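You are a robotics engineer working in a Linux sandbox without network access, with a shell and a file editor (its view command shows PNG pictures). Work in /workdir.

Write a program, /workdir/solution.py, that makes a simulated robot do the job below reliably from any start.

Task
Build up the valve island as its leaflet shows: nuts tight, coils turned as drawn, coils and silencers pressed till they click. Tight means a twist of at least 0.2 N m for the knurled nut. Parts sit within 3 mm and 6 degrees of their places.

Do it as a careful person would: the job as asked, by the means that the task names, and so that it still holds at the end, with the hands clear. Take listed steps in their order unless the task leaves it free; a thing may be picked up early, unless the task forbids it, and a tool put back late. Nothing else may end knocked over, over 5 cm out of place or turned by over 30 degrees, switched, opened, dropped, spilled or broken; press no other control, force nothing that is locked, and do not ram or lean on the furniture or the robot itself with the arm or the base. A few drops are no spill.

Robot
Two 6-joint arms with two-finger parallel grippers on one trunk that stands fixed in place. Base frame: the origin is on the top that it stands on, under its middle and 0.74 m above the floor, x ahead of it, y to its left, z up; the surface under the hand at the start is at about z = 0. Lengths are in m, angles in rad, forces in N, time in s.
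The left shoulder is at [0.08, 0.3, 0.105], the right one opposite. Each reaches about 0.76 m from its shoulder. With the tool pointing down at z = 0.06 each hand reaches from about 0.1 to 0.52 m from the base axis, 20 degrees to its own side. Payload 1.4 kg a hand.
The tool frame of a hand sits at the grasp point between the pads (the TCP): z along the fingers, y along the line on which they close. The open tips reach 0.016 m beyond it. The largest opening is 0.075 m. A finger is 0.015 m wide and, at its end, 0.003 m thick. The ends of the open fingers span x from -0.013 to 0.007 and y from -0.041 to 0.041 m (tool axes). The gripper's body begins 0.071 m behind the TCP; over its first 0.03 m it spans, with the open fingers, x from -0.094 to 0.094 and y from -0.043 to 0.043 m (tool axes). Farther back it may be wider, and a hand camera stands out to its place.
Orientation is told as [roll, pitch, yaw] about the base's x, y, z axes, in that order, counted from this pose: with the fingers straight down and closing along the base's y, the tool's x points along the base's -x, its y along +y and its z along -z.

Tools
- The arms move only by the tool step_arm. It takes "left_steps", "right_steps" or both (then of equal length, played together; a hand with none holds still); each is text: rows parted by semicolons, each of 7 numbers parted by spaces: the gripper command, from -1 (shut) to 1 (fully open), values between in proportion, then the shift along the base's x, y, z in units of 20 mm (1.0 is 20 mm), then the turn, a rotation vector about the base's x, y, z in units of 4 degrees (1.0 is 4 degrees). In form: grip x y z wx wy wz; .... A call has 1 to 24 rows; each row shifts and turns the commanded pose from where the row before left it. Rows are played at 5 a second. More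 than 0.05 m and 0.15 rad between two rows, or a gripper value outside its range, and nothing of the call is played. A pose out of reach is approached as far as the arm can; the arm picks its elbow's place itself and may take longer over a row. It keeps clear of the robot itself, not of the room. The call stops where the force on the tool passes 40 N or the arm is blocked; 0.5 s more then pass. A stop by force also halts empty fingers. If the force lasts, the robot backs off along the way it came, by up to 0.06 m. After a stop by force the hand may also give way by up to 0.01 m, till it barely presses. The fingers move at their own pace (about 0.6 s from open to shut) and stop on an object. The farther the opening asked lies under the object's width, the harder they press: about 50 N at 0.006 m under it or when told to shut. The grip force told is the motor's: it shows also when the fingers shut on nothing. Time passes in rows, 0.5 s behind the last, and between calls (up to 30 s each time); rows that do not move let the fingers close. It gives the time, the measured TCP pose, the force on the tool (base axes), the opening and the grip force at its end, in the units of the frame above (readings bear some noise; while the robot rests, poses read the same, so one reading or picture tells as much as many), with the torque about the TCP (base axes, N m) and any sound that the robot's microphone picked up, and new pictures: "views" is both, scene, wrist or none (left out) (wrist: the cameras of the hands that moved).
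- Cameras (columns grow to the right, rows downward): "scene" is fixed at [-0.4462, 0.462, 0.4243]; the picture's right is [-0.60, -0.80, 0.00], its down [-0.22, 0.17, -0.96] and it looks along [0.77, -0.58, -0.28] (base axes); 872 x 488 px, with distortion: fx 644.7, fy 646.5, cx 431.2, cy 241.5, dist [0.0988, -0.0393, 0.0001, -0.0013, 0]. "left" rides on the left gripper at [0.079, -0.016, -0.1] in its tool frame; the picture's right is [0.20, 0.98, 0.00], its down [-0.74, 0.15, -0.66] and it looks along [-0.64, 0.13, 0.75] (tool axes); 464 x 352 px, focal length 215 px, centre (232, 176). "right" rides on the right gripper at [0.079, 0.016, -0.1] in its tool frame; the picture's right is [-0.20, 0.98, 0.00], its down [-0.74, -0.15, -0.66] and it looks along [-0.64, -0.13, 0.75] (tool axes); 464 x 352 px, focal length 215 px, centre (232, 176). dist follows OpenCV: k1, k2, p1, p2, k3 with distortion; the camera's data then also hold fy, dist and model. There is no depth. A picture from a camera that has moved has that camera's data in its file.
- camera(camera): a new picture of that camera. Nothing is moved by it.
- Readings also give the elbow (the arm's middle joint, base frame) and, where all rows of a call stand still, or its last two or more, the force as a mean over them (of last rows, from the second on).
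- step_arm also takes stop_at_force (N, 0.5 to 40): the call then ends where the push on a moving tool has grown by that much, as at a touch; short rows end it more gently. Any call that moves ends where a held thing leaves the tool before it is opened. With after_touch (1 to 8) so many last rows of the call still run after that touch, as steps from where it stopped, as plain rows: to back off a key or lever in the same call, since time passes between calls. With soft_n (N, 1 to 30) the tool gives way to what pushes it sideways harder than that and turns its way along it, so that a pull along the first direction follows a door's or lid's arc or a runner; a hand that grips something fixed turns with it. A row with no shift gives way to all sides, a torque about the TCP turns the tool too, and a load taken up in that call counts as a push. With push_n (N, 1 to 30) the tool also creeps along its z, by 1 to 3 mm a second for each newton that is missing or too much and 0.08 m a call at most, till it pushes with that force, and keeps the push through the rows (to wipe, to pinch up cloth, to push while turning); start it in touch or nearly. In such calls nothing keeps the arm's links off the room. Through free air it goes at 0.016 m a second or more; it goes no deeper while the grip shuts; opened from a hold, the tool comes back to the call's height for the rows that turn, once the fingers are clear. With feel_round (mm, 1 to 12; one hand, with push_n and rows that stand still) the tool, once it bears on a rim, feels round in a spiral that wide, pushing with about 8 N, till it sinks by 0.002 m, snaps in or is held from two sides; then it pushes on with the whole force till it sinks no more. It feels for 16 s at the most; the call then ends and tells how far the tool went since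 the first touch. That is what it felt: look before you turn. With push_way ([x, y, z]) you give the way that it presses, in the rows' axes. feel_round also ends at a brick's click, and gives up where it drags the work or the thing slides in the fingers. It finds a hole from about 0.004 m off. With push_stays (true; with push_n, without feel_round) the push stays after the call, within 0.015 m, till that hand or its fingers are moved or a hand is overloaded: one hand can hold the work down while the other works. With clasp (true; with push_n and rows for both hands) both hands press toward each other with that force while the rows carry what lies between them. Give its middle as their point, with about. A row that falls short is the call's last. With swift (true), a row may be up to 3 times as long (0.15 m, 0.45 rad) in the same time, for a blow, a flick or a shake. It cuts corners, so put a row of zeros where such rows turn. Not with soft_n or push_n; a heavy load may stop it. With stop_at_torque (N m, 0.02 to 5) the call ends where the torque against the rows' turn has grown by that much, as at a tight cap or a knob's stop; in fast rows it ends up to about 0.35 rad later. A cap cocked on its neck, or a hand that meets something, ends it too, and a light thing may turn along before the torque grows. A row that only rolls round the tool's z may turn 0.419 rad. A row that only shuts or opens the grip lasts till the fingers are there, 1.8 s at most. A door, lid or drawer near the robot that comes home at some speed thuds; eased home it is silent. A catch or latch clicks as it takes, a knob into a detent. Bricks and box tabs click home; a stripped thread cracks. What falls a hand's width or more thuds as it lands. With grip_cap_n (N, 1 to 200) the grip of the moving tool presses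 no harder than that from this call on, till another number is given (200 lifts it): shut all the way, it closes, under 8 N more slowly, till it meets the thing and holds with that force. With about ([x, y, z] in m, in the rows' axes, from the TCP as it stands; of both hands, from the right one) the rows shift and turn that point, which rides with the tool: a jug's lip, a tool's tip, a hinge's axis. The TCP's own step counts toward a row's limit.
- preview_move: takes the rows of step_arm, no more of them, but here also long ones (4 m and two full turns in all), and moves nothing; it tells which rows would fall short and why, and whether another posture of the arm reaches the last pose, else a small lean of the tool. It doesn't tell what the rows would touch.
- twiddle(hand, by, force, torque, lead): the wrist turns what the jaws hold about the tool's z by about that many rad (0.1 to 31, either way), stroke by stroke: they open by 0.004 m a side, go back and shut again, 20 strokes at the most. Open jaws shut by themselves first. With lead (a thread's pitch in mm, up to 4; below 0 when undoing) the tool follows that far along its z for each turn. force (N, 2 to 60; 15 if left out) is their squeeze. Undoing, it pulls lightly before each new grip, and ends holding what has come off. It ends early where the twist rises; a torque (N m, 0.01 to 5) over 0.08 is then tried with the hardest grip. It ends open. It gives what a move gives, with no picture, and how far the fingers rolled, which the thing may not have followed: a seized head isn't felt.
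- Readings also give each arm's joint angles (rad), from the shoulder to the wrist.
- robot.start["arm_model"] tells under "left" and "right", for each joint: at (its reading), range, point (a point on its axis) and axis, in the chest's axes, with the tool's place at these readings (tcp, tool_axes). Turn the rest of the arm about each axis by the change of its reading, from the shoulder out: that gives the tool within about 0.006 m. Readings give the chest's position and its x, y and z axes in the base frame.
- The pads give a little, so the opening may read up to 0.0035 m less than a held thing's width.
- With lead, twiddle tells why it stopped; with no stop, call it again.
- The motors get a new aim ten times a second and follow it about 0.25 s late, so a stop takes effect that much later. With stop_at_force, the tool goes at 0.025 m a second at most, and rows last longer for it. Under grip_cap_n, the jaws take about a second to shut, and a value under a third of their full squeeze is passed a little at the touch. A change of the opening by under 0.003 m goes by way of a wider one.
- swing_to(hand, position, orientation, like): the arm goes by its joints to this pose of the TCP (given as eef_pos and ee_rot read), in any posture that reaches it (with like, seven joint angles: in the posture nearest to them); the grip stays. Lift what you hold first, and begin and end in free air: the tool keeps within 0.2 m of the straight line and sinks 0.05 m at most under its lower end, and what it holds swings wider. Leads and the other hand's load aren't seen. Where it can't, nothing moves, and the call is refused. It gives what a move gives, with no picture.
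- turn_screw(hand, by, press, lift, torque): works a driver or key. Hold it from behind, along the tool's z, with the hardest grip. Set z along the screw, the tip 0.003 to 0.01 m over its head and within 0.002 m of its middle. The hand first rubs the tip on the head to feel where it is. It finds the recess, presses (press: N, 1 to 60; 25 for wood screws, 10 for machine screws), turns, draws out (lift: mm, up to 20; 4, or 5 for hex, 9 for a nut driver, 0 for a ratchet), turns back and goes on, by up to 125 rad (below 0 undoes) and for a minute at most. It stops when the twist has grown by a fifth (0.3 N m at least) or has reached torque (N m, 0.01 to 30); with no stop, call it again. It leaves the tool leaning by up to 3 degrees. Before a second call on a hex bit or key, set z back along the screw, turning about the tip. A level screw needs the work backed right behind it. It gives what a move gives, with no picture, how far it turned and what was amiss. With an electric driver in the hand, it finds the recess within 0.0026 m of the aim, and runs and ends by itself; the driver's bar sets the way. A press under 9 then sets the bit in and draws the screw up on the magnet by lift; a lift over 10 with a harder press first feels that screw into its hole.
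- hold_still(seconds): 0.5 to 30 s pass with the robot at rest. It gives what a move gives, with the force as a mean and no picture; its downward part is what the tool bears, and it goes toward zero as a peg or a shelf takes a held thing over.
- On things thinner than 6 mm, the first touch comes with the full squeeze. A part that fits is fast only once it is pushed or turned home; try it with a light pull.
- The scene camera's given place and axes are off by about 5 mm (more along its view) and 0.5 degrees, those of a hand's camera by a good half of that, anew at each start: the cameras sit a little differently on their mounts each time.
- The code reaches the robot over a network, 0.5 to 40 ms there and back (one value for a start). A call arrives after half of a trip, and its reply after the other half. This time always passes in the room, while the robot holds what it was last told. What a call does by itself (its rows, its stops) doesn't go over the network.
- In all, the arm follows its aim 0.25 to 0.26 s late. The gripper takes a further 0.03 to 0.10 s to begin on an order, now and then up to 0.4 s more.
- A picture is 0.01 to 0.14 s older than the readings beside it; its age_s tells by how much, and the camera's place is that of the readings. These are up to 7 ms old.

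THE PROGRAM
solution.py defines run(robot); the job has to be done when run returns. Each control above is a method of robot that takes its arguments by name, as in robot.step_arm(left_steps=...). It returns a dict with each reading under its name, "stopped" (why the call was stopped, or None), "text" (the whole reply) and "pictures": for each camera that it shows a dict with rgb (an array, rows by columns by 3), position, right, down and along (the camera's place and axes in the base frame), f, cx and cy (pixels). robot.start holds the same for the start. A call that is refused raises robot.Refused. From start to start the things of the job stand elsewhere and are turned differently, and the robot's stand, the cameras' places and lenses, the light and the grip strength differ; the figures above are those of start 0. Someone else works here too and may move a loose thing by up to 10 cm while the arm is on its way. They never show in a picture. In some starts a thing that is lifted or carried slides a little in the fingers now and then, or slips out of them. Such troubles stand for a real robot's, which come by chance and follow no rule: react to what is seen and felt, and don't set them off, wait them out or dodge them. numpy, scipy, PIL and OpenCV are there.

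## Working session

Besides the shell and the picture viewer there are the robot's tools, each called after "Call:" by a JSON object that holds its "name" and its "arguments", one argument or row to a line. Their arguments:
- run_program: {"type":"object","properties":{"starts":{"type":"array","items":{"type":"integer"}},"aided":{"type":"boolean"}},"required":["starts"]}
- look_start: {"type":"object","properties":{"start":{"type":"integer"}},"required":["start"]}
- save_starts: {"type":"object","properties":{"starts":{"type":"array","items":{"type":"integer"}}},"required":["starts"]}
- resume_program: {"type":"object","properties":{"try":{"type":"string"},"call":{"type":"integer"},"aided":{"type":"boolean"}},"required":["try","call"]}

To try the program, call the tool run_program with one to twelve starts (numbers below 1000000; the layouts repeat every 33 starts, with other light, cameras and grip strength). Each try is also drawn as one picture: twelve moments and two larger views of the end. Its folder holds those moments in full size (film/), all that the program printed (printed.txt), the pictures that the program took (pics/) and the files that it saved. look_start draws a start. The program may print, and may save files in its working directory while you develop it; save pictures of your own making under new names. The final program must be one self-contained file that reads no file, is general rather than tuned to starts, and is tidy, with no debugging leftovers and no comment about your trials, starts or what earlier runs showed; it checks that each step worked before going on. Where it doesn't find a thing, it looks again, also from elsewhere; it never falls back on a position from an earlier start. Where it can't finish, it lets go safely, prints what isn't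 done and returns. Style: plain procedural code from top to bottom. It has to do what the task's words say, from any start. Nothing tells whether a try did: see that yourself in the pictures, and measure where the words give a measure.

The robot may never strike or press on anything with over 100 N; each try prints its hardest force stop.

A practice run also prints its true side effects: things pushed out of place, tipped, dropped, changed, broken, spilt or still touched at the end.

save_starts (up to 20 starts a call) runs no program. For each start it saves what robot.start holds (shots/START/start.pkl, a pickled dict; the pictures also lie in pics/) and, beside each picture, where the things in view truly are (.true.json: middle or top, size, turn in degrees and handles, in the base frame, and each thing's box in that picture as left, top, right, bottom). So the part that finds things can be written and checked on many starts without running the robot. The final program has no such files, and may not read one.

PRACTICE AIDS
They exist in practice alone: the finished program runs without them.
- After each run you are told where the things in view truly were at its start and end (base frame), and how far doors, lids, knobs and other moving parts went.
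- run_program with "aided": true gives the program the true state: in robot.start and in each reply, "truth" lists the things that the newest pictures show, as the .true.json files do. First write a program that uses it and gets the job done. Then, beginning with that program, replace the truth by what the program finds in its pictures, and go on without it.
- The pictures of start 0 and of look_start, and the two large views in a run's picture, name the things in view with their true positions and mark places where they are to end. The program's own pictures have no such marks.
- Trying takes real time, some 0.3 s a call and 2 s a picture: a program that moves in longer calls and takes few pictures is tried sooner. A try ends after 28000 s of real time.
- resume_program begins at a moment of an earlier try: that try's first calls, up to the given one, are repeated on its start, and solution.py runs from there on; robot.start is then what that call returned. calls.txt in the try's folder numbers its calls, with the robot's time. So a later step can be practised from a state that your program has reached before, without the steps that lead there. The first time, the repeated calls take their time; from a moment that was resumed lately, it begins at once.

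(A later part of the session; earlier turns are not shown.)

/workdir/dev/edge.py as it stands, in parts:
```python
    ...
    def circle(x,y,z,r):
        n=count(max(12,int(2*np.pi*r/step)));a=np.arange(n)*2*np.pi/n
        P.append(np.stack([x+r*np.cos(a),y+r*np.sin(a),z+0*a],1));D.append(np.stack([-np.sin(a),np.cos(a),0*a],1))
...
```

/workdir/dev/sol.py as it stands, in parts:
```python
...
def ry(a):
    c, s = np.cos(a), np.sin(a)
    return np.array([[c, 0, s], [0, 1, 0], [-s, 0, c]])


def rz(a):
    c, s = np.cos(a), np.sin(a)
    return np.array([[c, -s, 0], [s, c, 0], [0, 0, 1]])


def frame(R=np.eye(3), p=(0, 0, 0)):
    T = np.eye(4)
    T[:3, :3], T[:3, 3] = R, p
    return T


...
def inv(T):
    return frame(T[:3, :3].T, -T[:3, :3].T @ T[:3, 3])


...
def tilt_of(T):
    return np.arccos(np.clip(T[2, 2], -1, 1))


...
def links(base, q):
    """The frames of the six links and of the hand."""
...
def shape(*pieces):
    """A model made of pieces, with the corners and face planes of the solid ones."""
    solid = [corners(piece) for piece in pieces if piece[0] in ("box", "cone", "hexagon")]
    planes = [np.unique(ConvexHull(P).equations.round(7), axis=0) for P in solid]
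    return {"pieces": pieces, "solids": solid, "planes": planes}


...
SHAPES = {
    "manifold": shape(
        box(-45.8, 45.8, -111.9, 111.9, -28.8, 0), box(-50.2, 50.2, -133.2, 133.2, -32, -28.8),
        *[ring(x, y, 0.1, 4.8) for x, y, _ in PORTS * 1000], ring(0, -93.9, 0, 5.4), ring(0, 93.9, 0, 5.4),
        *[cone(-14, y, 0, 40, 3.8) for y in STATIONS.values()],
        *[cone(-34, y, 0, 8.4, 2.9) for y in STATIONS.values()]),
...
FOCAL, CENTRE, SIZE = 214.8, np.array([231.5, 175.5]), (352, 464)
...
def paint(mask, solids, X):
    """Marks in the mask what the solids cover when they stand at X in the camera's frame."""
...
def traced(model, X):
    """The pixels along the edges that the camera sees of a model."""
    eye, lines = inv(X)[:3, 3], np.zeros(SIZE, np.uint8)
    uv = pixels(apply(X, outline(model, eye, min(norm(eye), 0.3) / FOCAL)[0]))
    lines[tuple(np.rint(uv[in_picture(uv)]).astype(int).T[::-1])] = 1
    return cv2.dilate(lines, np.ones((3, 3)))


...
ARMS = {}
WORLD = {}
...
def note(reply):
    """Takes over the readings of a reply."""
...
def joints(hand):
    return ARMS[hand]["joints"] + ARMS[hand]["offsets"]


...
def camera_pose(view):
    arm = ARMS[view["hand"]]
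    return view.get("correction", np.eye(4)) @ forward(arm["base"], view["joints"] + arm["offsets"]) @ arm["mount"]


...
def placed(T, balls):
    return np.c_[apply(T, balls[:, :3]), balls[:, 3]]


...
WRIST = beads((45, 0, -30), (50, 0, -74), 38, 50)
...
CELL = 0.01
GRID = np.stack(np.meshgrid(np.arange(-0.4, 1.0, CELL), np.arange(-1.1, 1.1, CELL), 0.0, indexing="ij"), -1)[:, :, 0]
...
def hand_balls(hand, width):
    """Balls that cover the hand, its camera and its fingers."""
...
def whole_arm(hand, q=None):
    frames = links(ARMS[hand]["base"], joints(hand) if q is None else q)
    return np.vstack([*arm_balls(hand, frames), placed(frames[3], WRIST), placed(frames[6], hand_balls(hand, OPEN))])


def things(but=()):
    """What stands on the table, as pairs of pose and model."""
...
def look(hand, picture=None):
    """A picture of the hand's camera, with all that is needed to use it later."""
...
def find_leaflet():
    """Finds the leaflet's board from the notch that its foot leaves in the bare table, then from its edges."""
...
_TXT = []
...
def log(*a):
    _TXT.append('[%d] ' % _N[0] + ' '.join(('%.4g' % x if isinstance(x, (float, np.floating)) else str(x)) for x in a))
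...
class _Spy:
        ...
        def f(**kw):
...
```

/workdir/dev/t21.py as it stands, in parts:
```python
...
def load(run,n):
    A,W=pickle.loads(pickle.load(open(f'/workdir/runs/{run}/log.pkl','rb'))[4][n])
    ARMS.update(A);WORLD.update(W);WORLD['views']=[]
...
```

View /workdir/runs/034_start72/film.png

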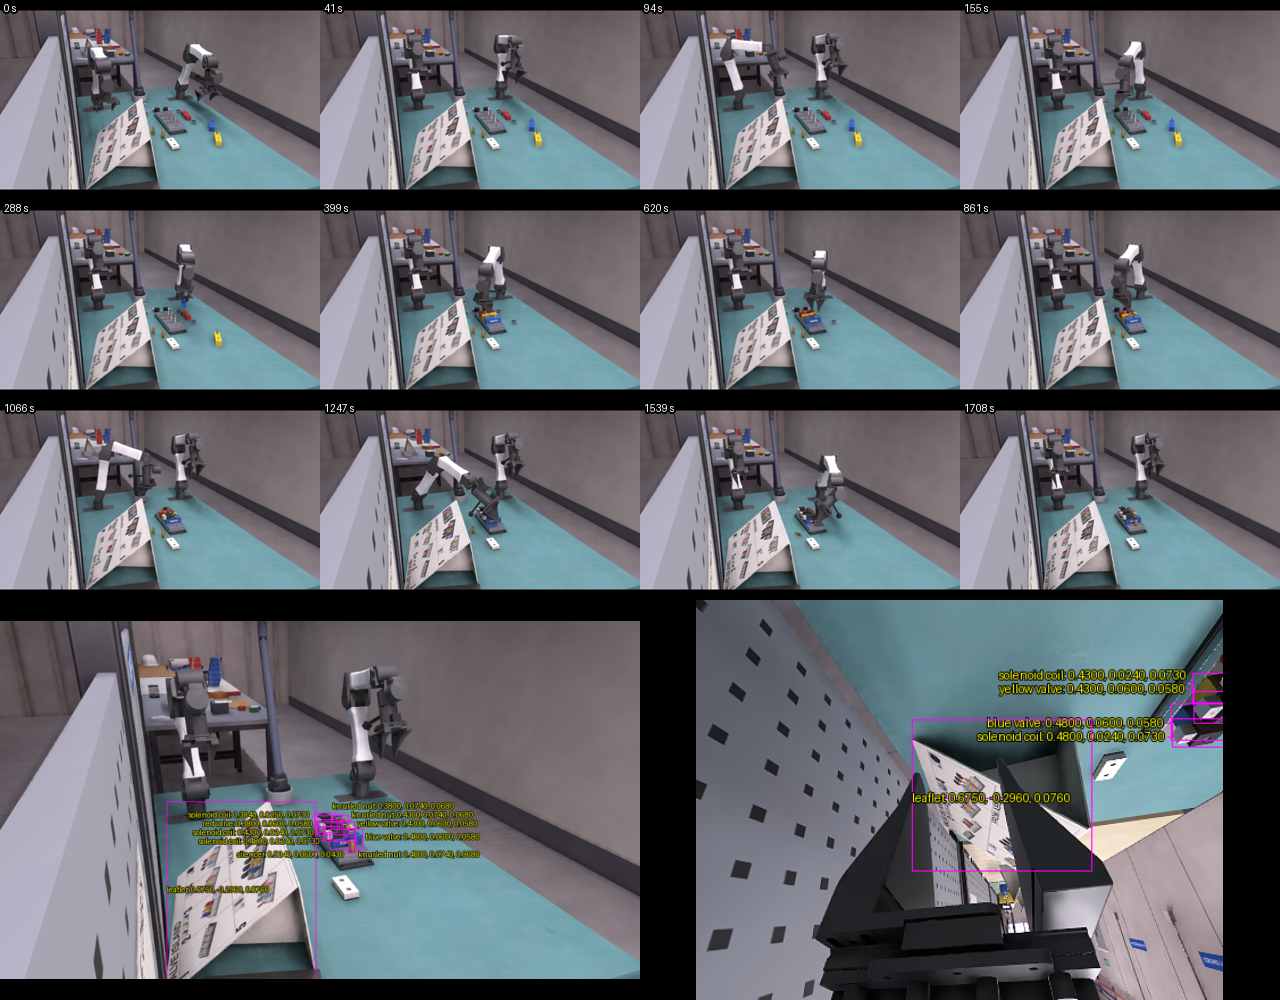

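```bash
cd /workdir; grep -n "leaflet\|LEAFLET" src/*.py | cut -c1-170; cat > /tmp/a.py <<'E'
import sys; sys.path.insert(0,'/workdir/dev')
import pickle,numpy as np
import sol
from sol import *
np.set_printoptions(precision=3,suppress=True,linewidth=200)
st,L,A,W,S=pickle.load(open('/workdir/runs/034_start72/log.pkl','rb'))
A,W=pickle.loads(S[617]); ARMS.update(A); WORLD.update(W)
R={n:r for n,_,_,r in L}
print([t for t in R[617]['truth'] if 'leaflet' in t['name']])
im=np.zeros(GRID.shape[:2]+(3,),np.uint8); im[WORLD['bare']]=(120,160,60); im[WORLD['open']<0]=(0,0,200)
im=cv2.resize(im,None,fx=6,fy=6,interpolation=cv2.INTER_NEAREST)
def px(p): return tuple(int(v) for v in ((p[1::-1]-GRID[0,0,1::-1])/CELL*6+3))
note(R[618]); 
for b in whole_arm('left'): cv2.circle(im,px(b[:3]),max(1,int(b[3]*600)),(255,255,255),1)
fr=links(ARMS['left']['base'],joints('left')); print(placed(fr[3],WRIST),placed(fr[6],hand_balls('left',.034))[-300:][[0]], fr[6])
for T,m in things(): cv2.circle(im,px(T[:3,3]),3,(0,255,255),-1)
cv2.imwrite('/tmp/map.png',im)
E
OMP_NUM_THREADS=1 timeout 100 python3 /tmp/a.py | head -80
```

```text
src/20_shapes.py:56:    "leaflet": shape(box(0, 1, -210, 210, 0, 299)),
src/20_shapes.py:59:LEAFLET_LEAN = frame(ry(np.radians(28)))
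src/40_calib.py:15:    WORLD.update(robot=robot, manifold=None, sightings=[], views=[], parts=[], leaflet=None, heard="", popped=False,
src/50_motion.py:21:LEAFLET_STAND = shape(box(-9, 120, -220, 220, 0, 320))
src/50_motion.py:77:            (WORLD["leaflet"], LEAFLET_STAND)]
src/65_find.py:1:# ---------------------------------------------------------------- finding the leaflet and the parts
src/65_find.py:3:def find_leaflet():
src/65_find.py:4:    """Finds the leaflet's board from the notch that its foot leaves in the bare table, then from its edges."""
src/65_find.py:14:    fits = [(view, fit(view["image"], view["mask"], SHAPES["leaflet"], inv(camera_pose(view)) @ foot @ LEAFLET_LEAN,
src/65_find.py:16:    steps = [delta(foot, camera_pose(view) @ f["pose"] @ inv(LEAFLET_LEAN))
src/65_find.py:18:    log('leaflet', match, foot[:2, 3], np.degrees(yaw_of(foot)), len(steps))  # DEV
src/65_find.py:20:        WORLD["leaflet"] = moved(foot, np.median(steps, axis=0) * (1, 1, 0, 0, 0, 1)) @ LEAFLET_LEAN
src/65_find.py:38:        paint(mask, (SHAPES["leaflet"] if model is LEAFLET_STAND else model)["solids"], into @ T)
src/67_hunt.py:108:    poses = [WORLD["manifold"] @ step["seat"] @ off for step in leaflet_steps() if step["kind"] == kind
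src/67_hunt.py:125:            if WORLD["leaflet"] is not None:
src/67_hunt.py:126:                paint(view["mask"], SHAPES["leaflet"]["solids"], inv(camera_pose(view)) @ WORLD["leaflet"])
src/90_run.py:3:def leaflet_steps():
src/90_run.py:4:    """What goes where on the manifold, in the leaflet's order."""
src/90_run.py:15:    return [step for step in leaflet_steps() if not any(np.allclose(seat, step["seat"]) for seat in seats)]
src/90_run.py:61:    if any(step["kind"] == part["kind"] and way_to_seat(part, step) < 0.006 for step in leaflet_steps()):
src/90_run.py:131:    find_leaflet()
src/90_run.py:137:    make_way(leaflet_steps())
src/90_run.py:149:                      for step in leaflet_steps() + [{"kind": "stand", "colour": "grey"}]]
[{'name': 'leaflet', 'centre': [0.645, -0.267, 0.076], 'size': [0.42, 0.193, 0.265], 'yaw': 168.0, 'tilt': 99, 'foot_top_z': [-0.04, 0.191]}]
[[ 0.415 -0.122  0.275  0.038]
 [ 0.423 -0.131  0.232  0.038]] [[ 0.462 -0.025  0.16   0.004]] [[-0.812  0.355 -0.462  0.504]
 [-0.306 -0.935 -0.179 -0.05 ]
 [-0.496 -0.004  0.868  0.101]
 [ 0.     0.     0.     1.   ]]
```

View /tmp/map.png

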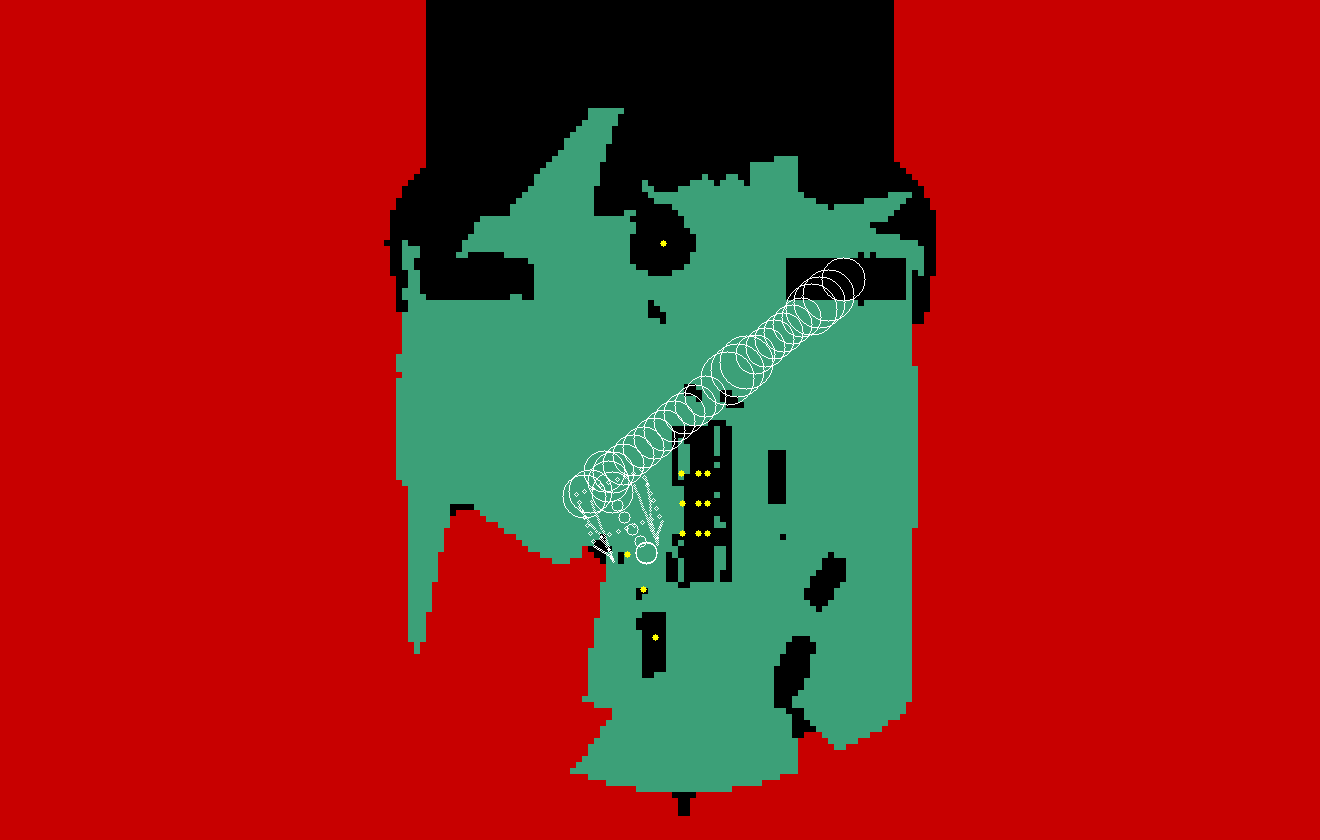

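```bash
cd /workdir; grep -l "leant" runs/*/log.txt | head -20; grep -h "leant" runs/*/log.txt | sed -E 's/^\[[0-9]+\]//' | sort | uniq -c | head -20; ls -d runs/*_start6 runs/*_start39 2>/dev/null; grep -n "leaflet" runs/*_start6/log.txt runs/034_start72/log.txt | head; cat src/70_plan.py | sed -n 60,220p
```

```text
runs/010_start6/log.txt
runs/034_start72/log.txt
      1     <step_arm> {'stopped': "stopped in row 10 (left hand): the arm was blocked (forearm on the robot's body); the commanded pose is now the measured one", 'left hand out of reach, approached as far as the arm can': "row 10 (row 10: the arm would meet the robot's body; short by 0.002 m and 0.07 rad)", 'the left forearm leant on something, up to 40 N': '', 'hardest press of base, trunk or arm so far': '39 N', 'stopped in row 10 (left hand)': "the arm was blocked (forearm on the robot's body); the commanded pose is now the measured one"}
      1     <step_arm> {'the left forearm leant on something, up to 11 N': ''}
      1     <step_arm> {'the left forearm leant on something, up to 33 N': '', 'hardest press of base, trunk or arm so far': '39 N'}
      1     <step_arm> {'the left forearm leant on something, up to 6 N': ''}
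runs/002_start6
runs/010_start6
runs/011_start6
runs/020_start6
runs/027_start6
runs/020_start6/log.txt:58:[94] leaflet 0.6605 [ 0.67 -0.12] -101 6
runs/027_start6/log.txt:57:[93] leaflet 0.6806 [ 0.67 -0.12] -100.9 6
runs/034_start72/log.txt:61:[98] leaflet 0.5972 [ 0.42 -0.43] -89.81 2
def elbow_room(space, T, near, hover, least=0.004):
    """The least clearance of the arm on its way down to T; below zero also where the arm would not go there."""
    hand = space["hand"]
    poses = np.array([above(hand, T, hover), shift(z=near) @ T, shift(z=near / 2) @ T, T])
    if leeway(hand, poses).min() < 0.005:
        return -1.0
    gap = min(clearance(space, q) for q in posture(hand, poses))
    by_the_body = T[0, 3] < 0.21 and abs(T[1, 3]) < 0.52
    return min(gap, berth(hand, poses, space["opening"])) if gap > least and by_the_body else gap


def grasp_room(hand, part, grasp):
    return room(hand, grasp["opening"], [part], -0.02, ARMS[OTHER[hand]]["parked"])


def closing_gap(space, T, width):
    """How far the fingers stay from other things once they have closed to this width."""
    balls = placed(T, hand_balls(space["hand"], round(width - 0.003, 3)))
    return (box_gaps(space["boxes"], balls[:, :3]) - balls[:, 3]).min()


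def spins(kind):
    """The turns about its own axis that leave a part the same."""
    return np.array([frame(rz(a)) for a in np.radians(np.arange(0, 360 if kind in ROUND else 1, 10))])


def grasp_costs(kind, poses, lift):
    """How awkward each grasp is for a part at each pose, by pose, hand, grasp and spin."""
    spun, balls = poses[:, None] @ spins(kind), hand_balls("left", 0.03).copy()
    balls[:, 3] += 0.004 * (balls[:, 2] > 0.04)
    costs = np.full((len(poses), 2, len(GRASPS[kind]), spun.shape[1]), np.inf, np.float32)
    for g, grasp in enumerate(GRASPS[kind]):
        up = spun[:, :, 2] @ grasp["pose"]
        fits = (up[..., 2] > np.cos(MOST_LEAN)) & (np.abs(up[..., 1]) < 0.14)
        fits[fits] = (up[fits][:, ::2] @ balls[:, ::2].T - balls[:, 3]).min(1) + up[fits][:, 3] > 0.0005
        for h, hand in enumerate(SIDE if fits.any() else ()):
            T = spun[fits] @ grasp["pose"]
            spare = np.minimum(leeway(hand, T), leeway(hand, shift(z=lift) @ T))
            cost = grasp["cost"] + 5 * (1 - T[:, 2, 2]) + 0.03 / spare.clip(0.01)
            costs[:, h, g][fits] = np.where(spare > 0.02, cost, np.inf)
    return costs


def headroom(part):
    """How far a part on the table stays from other things when it is lifted straight up past the island's top."""
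    P = apply(part["pose"], part_balls(part["kind"])[:, :3])
    return box_gaps(boxes_round([part]), np.vstack([P + (0, 0, 0.05), P + (0, 0, 0.065)])).min()


def can_pick(part):
    kind, hands = part["kind"], list(SIDE)
    near, hover = heights(kind, part["pose"])
    costs = grasp_costs(kind, part["pose"][None], near)[0]
    return any(elbow_room(grasp_room(hands[h], part, GRASPS[kind][g]),
                          part["pose"] @ spins(kind)[s] @ GRASPS[kind][g]["pose"], near, hover) > 0.008
               for h, g, s in np.argwhere(costs < 1.5))


def stopovers(part):
    """Poses on free table at which the part could be set down, to be gripped anew."""
    free = WORLD["bare"] & ~footprint(WORLD["manifold"], SHAPES["manifold"]["solids"][:1], 0.03)
    for T, model in things([part]):
        free &= ~footprint(T, model["solids"], CELL)
    gap = cv2.distanceTransform(free.astype(np.uint8), cv2.DIST_L2, 5) * CELL
    places = GRID[(gap > (0.055 if part["kind"] == "valve" else 0.035)) & (GRID[..., 0] > 0.1)
                  & (norm(GRID - (0.06, 0, 0)) < 0.52)]
    if not len(places):
        return []
    chance, rests = WORLD["chance"], RESTS[part["kind"]][:1 if tilt_of(part["pose"]) < 0.3 else None]
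    rests = [lying for lying in rests if apply(lying, middle(part["kind"]))[2] < 0.03]
    return [frame(rz(chance.uniform(-np.pi, np.pi)), place) @ rests[k % len(rests)]
            for k, place in enumerate(chance.choice(places, 400 if part["kind"] in ROUND else 1500))]


def tipping_costs(kind):
    """A part may be let go a little aslant and tip onto its face. What it costs to so end one grasp as another."""
    pinches = np.array([grasp["pose"] @ inv(PINCH) for grasp in GRASPS[kind]])
    apart = norm(np.moveaxis(pinches[:, None] - pinches, -2, -1))
    allowed = (apart[..., 1] + apart[..., 3] < 1e-6) & (apart[..., 2] < MOST_TIP[kind])
    return np.where(np.kron(np.eye(2), allowed), np.tile(0.5 * apart[..., 2] + 4 * apart[..., 2] ** 2, (2, 2)), np.inf)


def cheapest_chain(costs, tipping, goals, toll):
    """The cheapest way from pose 0 to a goal, given the costs by pose and grasp. Pose 1 is the seat.

    Each move is told as the pose and grasp with which it begins and those with which it ends.
    """
    to_go, choices, every = np.where(goals, 0, np.inf).astype(np.float32), [], np.arange(costs.shape[1])
    for _ in range(4):
        onward = costs + to_go[:, None]
        at_seat, onward[1] = onward[1].copy(), np.inf
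        on_table = tipping + onward.min(0)
        seated, release = at_seat <= on_table.min(1), on_table.argmin(1)
        total = costs + np.minimum(at_seat, on_table.min(1)) + toll
        choices.append((total.argmin(1), np.where(seated, 1, onward.argmin(0)[release]),
                        np.where(seated, every, release)))
        to_go = np.minimum(to_go, total.min(1))
    chain, at = [], 0
    for grasp_at, goal_of, release_of in reversed(choices):
        if not goals[at]:
            g = grasp_at[at]
            chain.append(((at, g), (goal_of[g], release_of[g])))
            at = goal_of[g]
    return to_go[0], chain


def failures(hand, T, failed):
    """How many of the failed attempts were made by this hand at about this pose."""
    return sum(h == hand and np.linalg.norm((T - F) * (0.7, 0.7, 0.7, 20)) < 0.4 for h, F in failed)


def cramp(part, pose, hand, grasp, at_start, at_seat):
    """What it costs that the hand has little room for this grasp, can't see the part, or has failed with it."""
    T, space = pose @ grasp["pose"], grasp_room(hand, part, grasp)
    gap = elbow_room(space, T, *heights(part["kind"], pose)) + 0.008 * at_seat
    if gap <= 0.004 + 0.006 * at_seat or at_start and closing_gap(space, T, grasp["width"]) < 0.002:
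        return np.inf
    blind = at_start and share_in_view(part, shift(z=0.025) @ T @ ARMS[hand]["mount"]) < 0.65
    return failures(hand, T, WORLD["failed"]) + 2.5 * blind + max(0.0, 0.006 / (gap - 0.002) - 0.6)


def plan(part, seat, between_poses=()):
    """The first move of the best way to bring a part to its seat, by way of these poses if need be; else None.

    With no seat, it is the best move to any of these poses.
    """
    kind, turns = part["kind"], spins(part["kind"])
    poses = np.array([part["pose"], WORLD["manifold"] @ (np.eye(4) if seat is None else seat), *between_poses])
    goals = np.arange(len(poses)) > 1 if seat is None else np.arange(len(poses)) == 1
    costs = grasp_costs(kind, poses, heights(kind, poses[0])[0])
    costs[1] = 2 * grasp_costs(kind, poses[1:2], heights(kind, poses[1])[0])[0]
    costs = costs.reshape(len(poses), -1, len(turns))
    useful = np.isfinite(costs).any(axis=(0, 2))
    options = list(itertools.compress(itertools.product(SIDE, GRASPS[kind]), useful))
    costs, tipping, checked = costs[:, useful], tipping_costs(kind)[np.ix_(useful, useful)].astype(np.float32), set()
    least = costs.min(2)
    for _ in range(2000 if options else 0):
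        total, chain = cheapest_chain(least, tipping, goals, TOLL[kind])
        if not np.isfinite(total):
            break
        ends = [(p, g, costs[p, g].argmin()) for move in chain for p, g in move]
        if checked.issuperset(ends):
            (_, g, s), (p, release, t) = ends[:2]
            (hand, grasp), goal = options[g], poses[p] @ turns[t]
            return {"part": part, "hand": hand, "grasp": grasp, "start": poses[0] @ turns[s], "rest": goal,
                    "goal": goal @ options[release][1]["pose"] @ inv(grasp["pose"]), "last": p == 1, "cost": total}
        for p, g, s in set(ends) - checked:
            costs[p, g, s] += cramp(part, poses[p] @ turns[s], *options[g], at_start=p == 0, at_seat=p == 1)
            least[p, g] = costs[p, g].min()
        checked.update(ends)
    return None


def next_move(parts, seat):
    """The move to begin with, for whichever of these parts gets to the seat most easily."""
    moves = list(filter(None, (plan(part, seat) for part in parts)))
    if all(move["cost"] > 2 * TOLL[move["part"]["kind"]] + 0.6 for move in moves):
        moves += filter(None, (plan(part, seat, stopovers(part)) for part in parts))
    return min(moves or filter(None, map(odd_move, parts)), key=lambda move: move["cost"], default=None)
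```

```bash
cd /workdir; cat dev/t41.py | head -30; cat dev/devhooks.py | head -70; grep -ln "find_leaflet" dev/*.py; sed -n 50,62p src/20_shapes.py; ls runs/034_start72/pics | head -8;  ls runs/027_start6/pics | head -8
```

```text
from t26 import *
D=pickle.load(open('drops019.pkl','rb'));G=pickle.load(open('drops019_true.pkl','rb'))
def case(i):
    s=D[i];g=G[i];V,part=prep(s,g['extra'])
    for v,c in zip(V,g['corr']): v['correction']=c
    return V,part,g['pose']
if __name__=='__main__':
  for i in G:
    V,part,true=case(i);kind=part['kind'];c=place_of(part);tp=apply(true,middle(kind))
    P=np.mgrid[-.14:.14:.004,-.14:.14:.004,.008:.11:.004].reshape(3,-1).T+c*(1,1,0)
    P=P[:len(P)//1000*1000].reshape(-1,1000,3)
    out=[]
    C=[(inv(camera_pose(v)),clues(v,part['colour'])) for v in V]
    for sg in (3,5,7):
        E=[]
        for into,cl in C:
            Q=apply(into,P);uv=pixels(Q)
            e=sample(cv2.GaussianBlur(cl[...,0],(0,0),sg),uv);d=sample(cl[...,1].copy(),uv)
            E.append((e*(Q[...,2]<d+.003)*in_picture(uv)).ravel())
        sc=np.mean(E,0);F=P.reshape(-1,3);rank=None
        for k in range(30):
            b=sc.argmax();
            if norm(F[b]-tp)<.016: rank=(k,round(norm(F[b]-tp)*1e3),round(float(sc[b]),2));break
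            sc[norm(F-F[b])<.016]=-9
        out.append(rank)
    print(i,kind,len(V),(apply(inv(WORLD['manifold']),tp)*1e3).round(),round(np.degrees(tilt_of(true))),'dist from last',round(norm((tp-c)[:2])*1e3),out,flush=True)
import pickle as _pk, time as _time, traceback as _tb
np.set_printoptions(precision=2, suppress=True, linewidth=200)
_LOG = []
_TXT = []
_N = [0]
def log(*a):
    _TXT.append('[%d] ' % _N[0] + ' '.join(('%.4g' % x if isinstance(x, (float, np.floating)) else str(x)) for x in a))
def mm(d):
    return np.r_[np.array(d[:3]) * 1e3, np.degrees(d[3:])].round(1)
def show(name, view, *fits, k=2):
    im = cv2.resize(np.ascontiguousarray(view['rgb'][:, :, ::-1]), None, fx=k, fy=k, interpolation=cv2.INTER_CUBIC)
    for f in fits:
        if f and 'uv' in f:
            for p, g in zip(f['uv'], f['met']):
                cv2.circle(im, tuple(((p + 0.5) * k - 0.5).round().astype(int)), 1, (0, 255, 0) if g else (255, 0, 255), -1)
    cv2.imwrite('v%04d_%s.jpg' % (_N[0], name), im)
class _Spy:
    def __init__(s, r):
        s._r = r; s.start = r.start; s.Refused = r.Refused; s.truth = r.start.get('truth')
    def __getattr__(s, n):
        def f(**kw):
            _N[0] += 1
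            if _N[0] > 1500 or _time.process_time() > 1500: raise RuntimeError('dev cap')
            r = getattr(s._r, n)(**kw)
            s.truth = r.get('truth', s.truth)
            _LOG.append((_N[0], n, kw, {k: v for k, v in r.items() if k != 'pictures'}))
            extra = {k: v for k, v in r.items() if not (k.startswith(('left_', 'right_', 'chest', 'left joints', 'right joints', 'stopped in')) or k in ('text', 'clock', 'pictures', 'truth', 'taken', 'stops so far')) and v is not None}
            if extra and n != 'preview_move': log('   <' + n + '>', extra)
            return r
        return f
def _strip(x):
    if isinstance(x, dict): return {k: _strip(v) for k, v in x.items() if k not in ('robot', 'image', 'tone', 'light', 'table', 'mask', 'rgb', 'colours', 'fit')}
    if isinstance(x, list): return [_strip(v) for v in x]
    return x
_SNAP = {}
def snap():
    _SNAP[_N[0]] = _pk.dumps((_strip(ARMS), _strip({k: v for k, v in WORLD.items() if k != 'views'})))
_run = run
def run(robot):
    t = _time.time()
    try:
        _run(_Spy(robot))
    except Exception:
        log(_tb.format_exc()); print(_tb.format_exc()[-700:])
    log('real s', _time.time() - t, 'cpu', _time.process_time())
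    open('log.txt', 'w').write('\n'.join(_TXT) + '\n')
    _pk.dump((robot.start, _LOG, _strip(ARMS), _strip(WORLD), _SNAP), open('log.pkl', 'wb'))
dev/exp11.py
dev/sol.py
dev/t10.py
dev/t11.py
dev/t12.py
    "nut": shape(cone(0, 0, 0, 4.6, 7.4), cone(0, 0, 4.6, 16, 13.05, 12.6), ring(0, 0, 16, 4.05), ring(0, 0, 0, 4.05)),
    "coil": shape(box(-14.9, 14.9, -13.9, 13.9, 0, 25.8), box(14.9, 30.8, -9.8, 9.8, 0.5, 19.7),
                  ring(0, 0, 25.8, 5.05), ring(0, 0, 0, 5.05), ring(23.8, 0, 20.2, 2.2)),
    "silencer": shape(cone(0, 0, 0, 12, 4.9), hexagon(12, 17, 9.4), cone(0, 0, 17.3, 42.1, 8.6, 6.4),
                      cone(0, 0, 42.1, 43.9, 6.4, 5.15)),
    "stand": shape(box(-19, 19, -41, 41, 0, 18), ring(0, -20, 18, 5.4), ring(0, 20, 18, 5.4)),
    "leaflet": shape(box(0, 1, -210, 210, 0, 299)),
}
ROUND = ("nut", "silencer")
LEAFLET_LEAN = frame(ry(np.radians(28)))


def middle(kind):
000_left.json
000_left.png
000_right.json
000_right.png
000_scene.json
000_scene.png
004_left.json
004_left.png
000_left.json
000_left.png
000_right.json
000_right.png
000_scene.json
000_scene.png
004_left.json
004_left.png
```

```bash
cd /workdir; cat > dev/t47.py <<'E'
import sys; sys.path.insert(0,'/workdir/dev')
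import pickle,time,os
import sol
from sol import *
np.set_printoptions(precision=3,suppress=True,linewidth=200)
def load(run):
    st,L,A,W,S=pickle.load(open('/workdir/runs/%s/log.pkl'%run,'rb'))
    n0=min(S); A,W=pickle.loads(S[n0]); ARMS.update(A); WORLD.update(W); V=[]
    for n,name,kw,r in L[:n0]:
        if 'left_eef_pos' in r: note(r)
        if name=='camera':
            h=kw['camera']; v=look(h,{'rgb':cv2.imread('/workdir/runs/%s/pics/%03d_%s.png'%(run,n,h))[...,::-1]}); v['n']=n; v['fresh']=True; V.append(v)
    WORLD['views']=V
    return next(t for _,_,_,r in L for t in r.get('truth') or [] if t['name']=='leaflet')
if __name__=='__main__':
    for run in sys.argv[1:]:
        t=load(run); WORLD['leaflet']=None; sol._TXT.clear(); t0=time.time(); find_leaflet(); T=WORLD['leaflet']
        print(run,t['centre'],t['yaw'],sol._TXT,T is not None and (T[:3,3],round(np.degrees(tilt_of(T)))),round(time.time()-t0,1),flush=True)
E
cat > /tmp/a.py <<'E'
from t47 import *
load('034_start72'); V=WORLD['views']
T=frame(rz(np.radians(-102)),(0.67,-0.12,0))@frame(ry(np.radians(127)),(0.03,0,0.185))
tiles=[]
for v in V:
    m=paint(np.zeros(SIZE,np.uint8),SHAPES['leaflet']['solids'],inv(camera_pose(v))@T)
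    im=v['rgb'][...,::-1].copy(); im[traced(SHAPES['leaflet'],inv(camera_pose(v))@T)>0]=(255,0,255)
    tiles.append(((m&~v['mask']).sum(),v['n'],im))
tiles.sort(key=lambda t:-t[0]); print([t[:2] for t in tiles])
cv2.imwrite('/tmp/a.png',np.vstack([np.hstack([t[2] for t in tiles[k:k+6:2]]) for k in (0,6)]))
E
cd dev; PYTHONPATH=. OMP_NUM_THREADS=1 timeout 100 python3 /tmp/a.py | head -80 | cut -c1-600
```

```text
Traceback (most recent call last):
  File "/tmp/a.py", line 1, in <module>
    from t47 import *
  File "/workdir/dev/t47.py", line 3, in <module>
    import sol
  File "/workdir/dev/sol.py", line 11, in <module>
    import cv2
ModuleNotFoundError: No module named 'cv2'
```

View /tmp/a.png

```text
The path /tmp/a.png does not exist. Please provide a valid path.
```

```bash
cd /workdir/dev; cp /tmp/a.py t48.py; OMP_NUM_THREADS=1 timeout 100 python3 t48.py | head -80 | cut -c1-600
```

```text
[ WARN:0@0.426] global loadsave.cpp:275 findDecoder imread_('/workdir/runs/034_start72/pics/003_left.png'): can't open/read file: check file path/integrity
Traceback (most recent call last):
  File "/workdir/dev/t48.py", line 2, in <module>
    load('034_start72'); V=WORLD['views']
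    ~~~~^^^^^^^^^^^^^^^
  File "/workdir/dev/t47.py", line 12, in load
    h=kw['camera']; v=look(h,{'rgb':cv2.imread('/workdir/runs/%s/pics/%03d_%s.png'%(run,n,h))[...,::-1]}); v['n']=n; v['fresh']=True; V.append(v)
                                    ~~~~~~~~~~~~~~~~~~~~~~~~~~~~~~~~~~~~~~~~~~~~~~~~~~~~~~~~~^^^^^^^^^^
TypeError: 'NoneType' object is not subscriptable
```

View /tmp/a.png

```text
The path /tmp/a.png does not exist. Please provide a valid path.
```

```bash
cd /workdir/dev; ls ../runs/034_start72/pics | grep png | head -20 | tr '\n' ' '; head -8 ../runs/034_start72/calls.txt | cut -c1-80; grep -n "pics/" t2*.py t4*.py | head -5 | cut -c1-250
```

```text
000_left.png 000_right.png 000_scene.png 004_left.png 005_right.png 008_left.png 010_left.png 013_left.png 017_left.png 020_left.png 024_left.png 027_left.png 031_left.png 033_left.png 036_left.png 038_left.png 040_left.png 043_left.png 045_left.png 050_right.png 1 3.9 s step_arm
2 7.8 s step_arm
3 7.8 s camera
4 8.7 s camera
5 14.5 s step_arm
6 14.6 s camera
7 18.9 s step_arm
8 19.0 s camera
t45.py:25:    if not glob.glob(run+'/pics/0[1-9]*.png'): continue
t47.py:12:            h=kw['camera']; v=look(h,{'rgb':cv2.imread('/workdir/runs/%s/pics/%03d_%s.png'%(run,n,h))[...,::-1]}); v['n']=n; v['fresh']=True; V.append(v)
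```

```bash
cd /workdir/dev; sed -n 1,24p t45.py | cut -c1-220; grep -c . ../runs/034_start72/calls.txt
```

```text
from off import *
import re,sys
np.set_printoptions(precision=2,suppress=True,linewidth=200)
import sol
sol.show=lambda *a,**k:None
def fitat(view,part):
    kind, camera, model = part["kind"], camera_pose(view), among_things(part)
    flat, ray = settled(kind, part["pose"]), place_of(part) - camera[:3, 3]
    expected, rock = (part["pose"], 3.0) if flat is None else (flat, 0.5)
    lever = twists(expected, shift(*place_of(part)))
    covariance = lever @ spread(8, 8, 3, rock, rock, 10) @ lever.T
    starts = [(shift(*(by * ray)), (4, 3, 2, 2)) for by in (0, -0.03, 0.03)]
    starts += [(shift(x, y), (7, 5, 3, 2, 2)) for x in (-0.006, 0, 0.006) for y in (-0.006, 0, 0.006)]
    f= max((fit(view["image"], view["mask"], model, inv(camera) @ start @ part["pose"], covariance, reaches,
                     inv(camera) @ expected) for start, reaches in starts), key=lambda f: f["count"] / (f["points"] + 10))
    figure = paint(np.zeros(SIZE, np.uint8), SHAPES[kind]["solids"], f["pose"])
    own = traced(SHAPES[kind], f["pose"])[view["edges"] & (grown(figure, 1) > view['mask'])]
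    f['own']=(own.sum() + 1) / (len(own) + 1);f['dz']=(camera@f['pose']@shift(0,0,.008)-expected@shift(0,0,.008))[2,3]
    return f
FL=shift(z=.016)@frame(rx(np.pi));tiles=[]
for run in sorted(glob.glob('/workdir/runs/02[2-8]_*')):
    name=run.split('/')[-1]
    try: txt=open(run+'/log.txt').read()
    except: continue
1042
```

```bash
cd /workdir/dev; python3 - <<'E'
s=open('t47.py').read()
s=s.replace("V=[]\n","V=[]; F=iter(sorted(f for f in os.listdir('/workdir/runs/%s/pics'%run) if f.endswith('png') and f[3]=='_' and f[:3]!='000'))\n")
s=s.replace("'/workdir/runs/%s/pics/%03d_%s.png'%(run,n,h)","'/workdir/runs/%s/pics/%s'%(run,next(F))")
open('t47.py','w').write(s)
E
OMP_NUM_THREADS=1 timeout 100 python3 t48.py | head -80 | cut -c1-600
```

```text
[(np.uint64(0), 6), (np.uint64(0), 8), (np.uint64(0), 18), (np.uint64(0), 20), (np.uint64(0), 27), (np.uint64(0), 31), (np.uint64(0), 35), (np.uint64(0), 53), (np.uint64(0), 55), (np.uint64(0), 57), (np.uint64(0), 64), (np.uint64(0), 66), (np.uint64(0), 77), (np.uint64(0), 79), (np.uint64(0), 87), (np.uint64(0), 92), (np.uint64(18702), 60), (np.uint64(14498), 94), (np.uint64(13269), 43), (np.uint64(10191), 41), (np.uint64(9100), 23), (np.uint64(8291), 70), (np.uint64(7791), 4), (np.uint64(7052), 25), (np.uint64(4973), 81), (np.uint64(4747), 39), (np.uint64(4326), 75), (np.uint64(3879), 62), (n/workdir/dev/t48.py:9: RuntimeWarning: overflow encountered in scalar negative
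  tiles.sort(key=lambda t:-t[0]); print([t[:2] for t in tiles])
```

View /tmp/a.png

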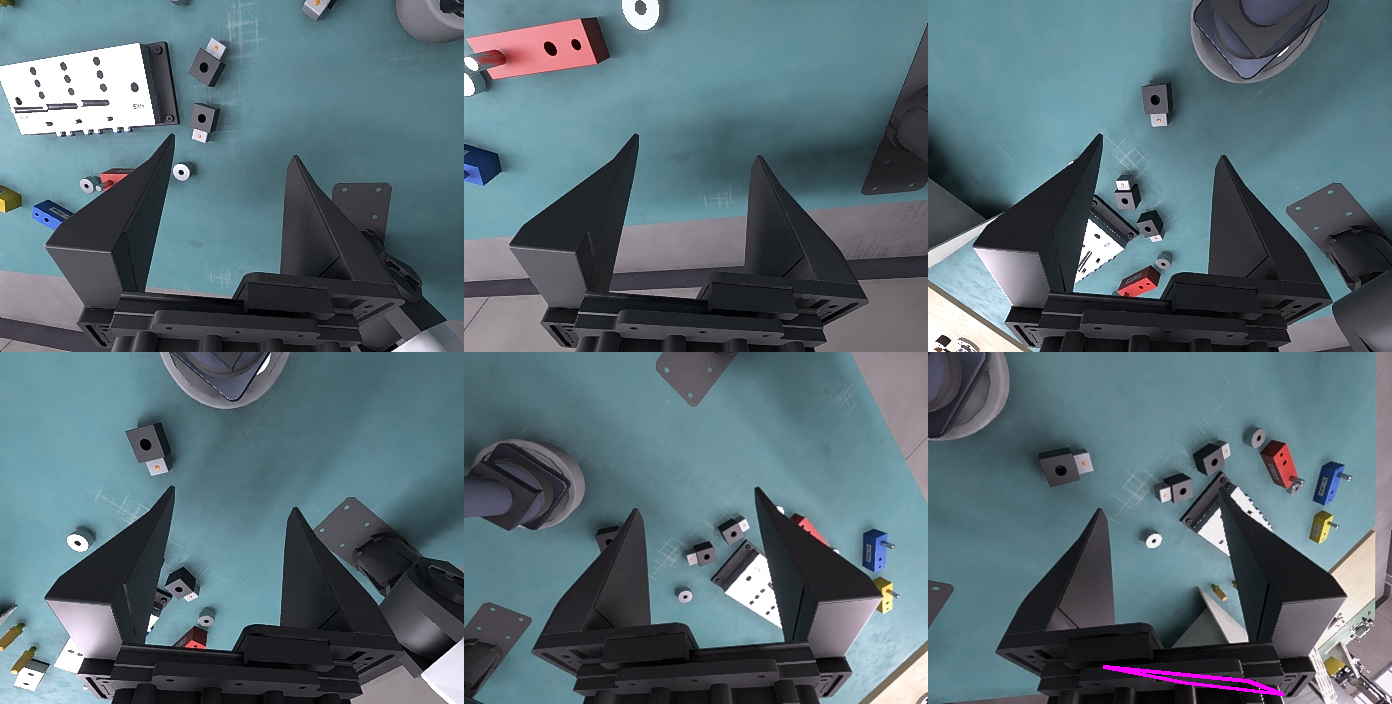

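```bash
cd /workdir/dev; sed -i 's/-t\[0\]/-int(t[0])/; s/k:k+6:2/k:k+3/; s/(0,6)/(0,3,6)/' t48.py; OMP_NUM_THREADS=1 timeout 100 python3 t48.py | head -80 | cut -c1-100
```

```text
[(np.uint64(18702), 60), (np.uint64(14498), 94), (np.uint64(13269), 43), (np.uint64(10191), 41), (np
```

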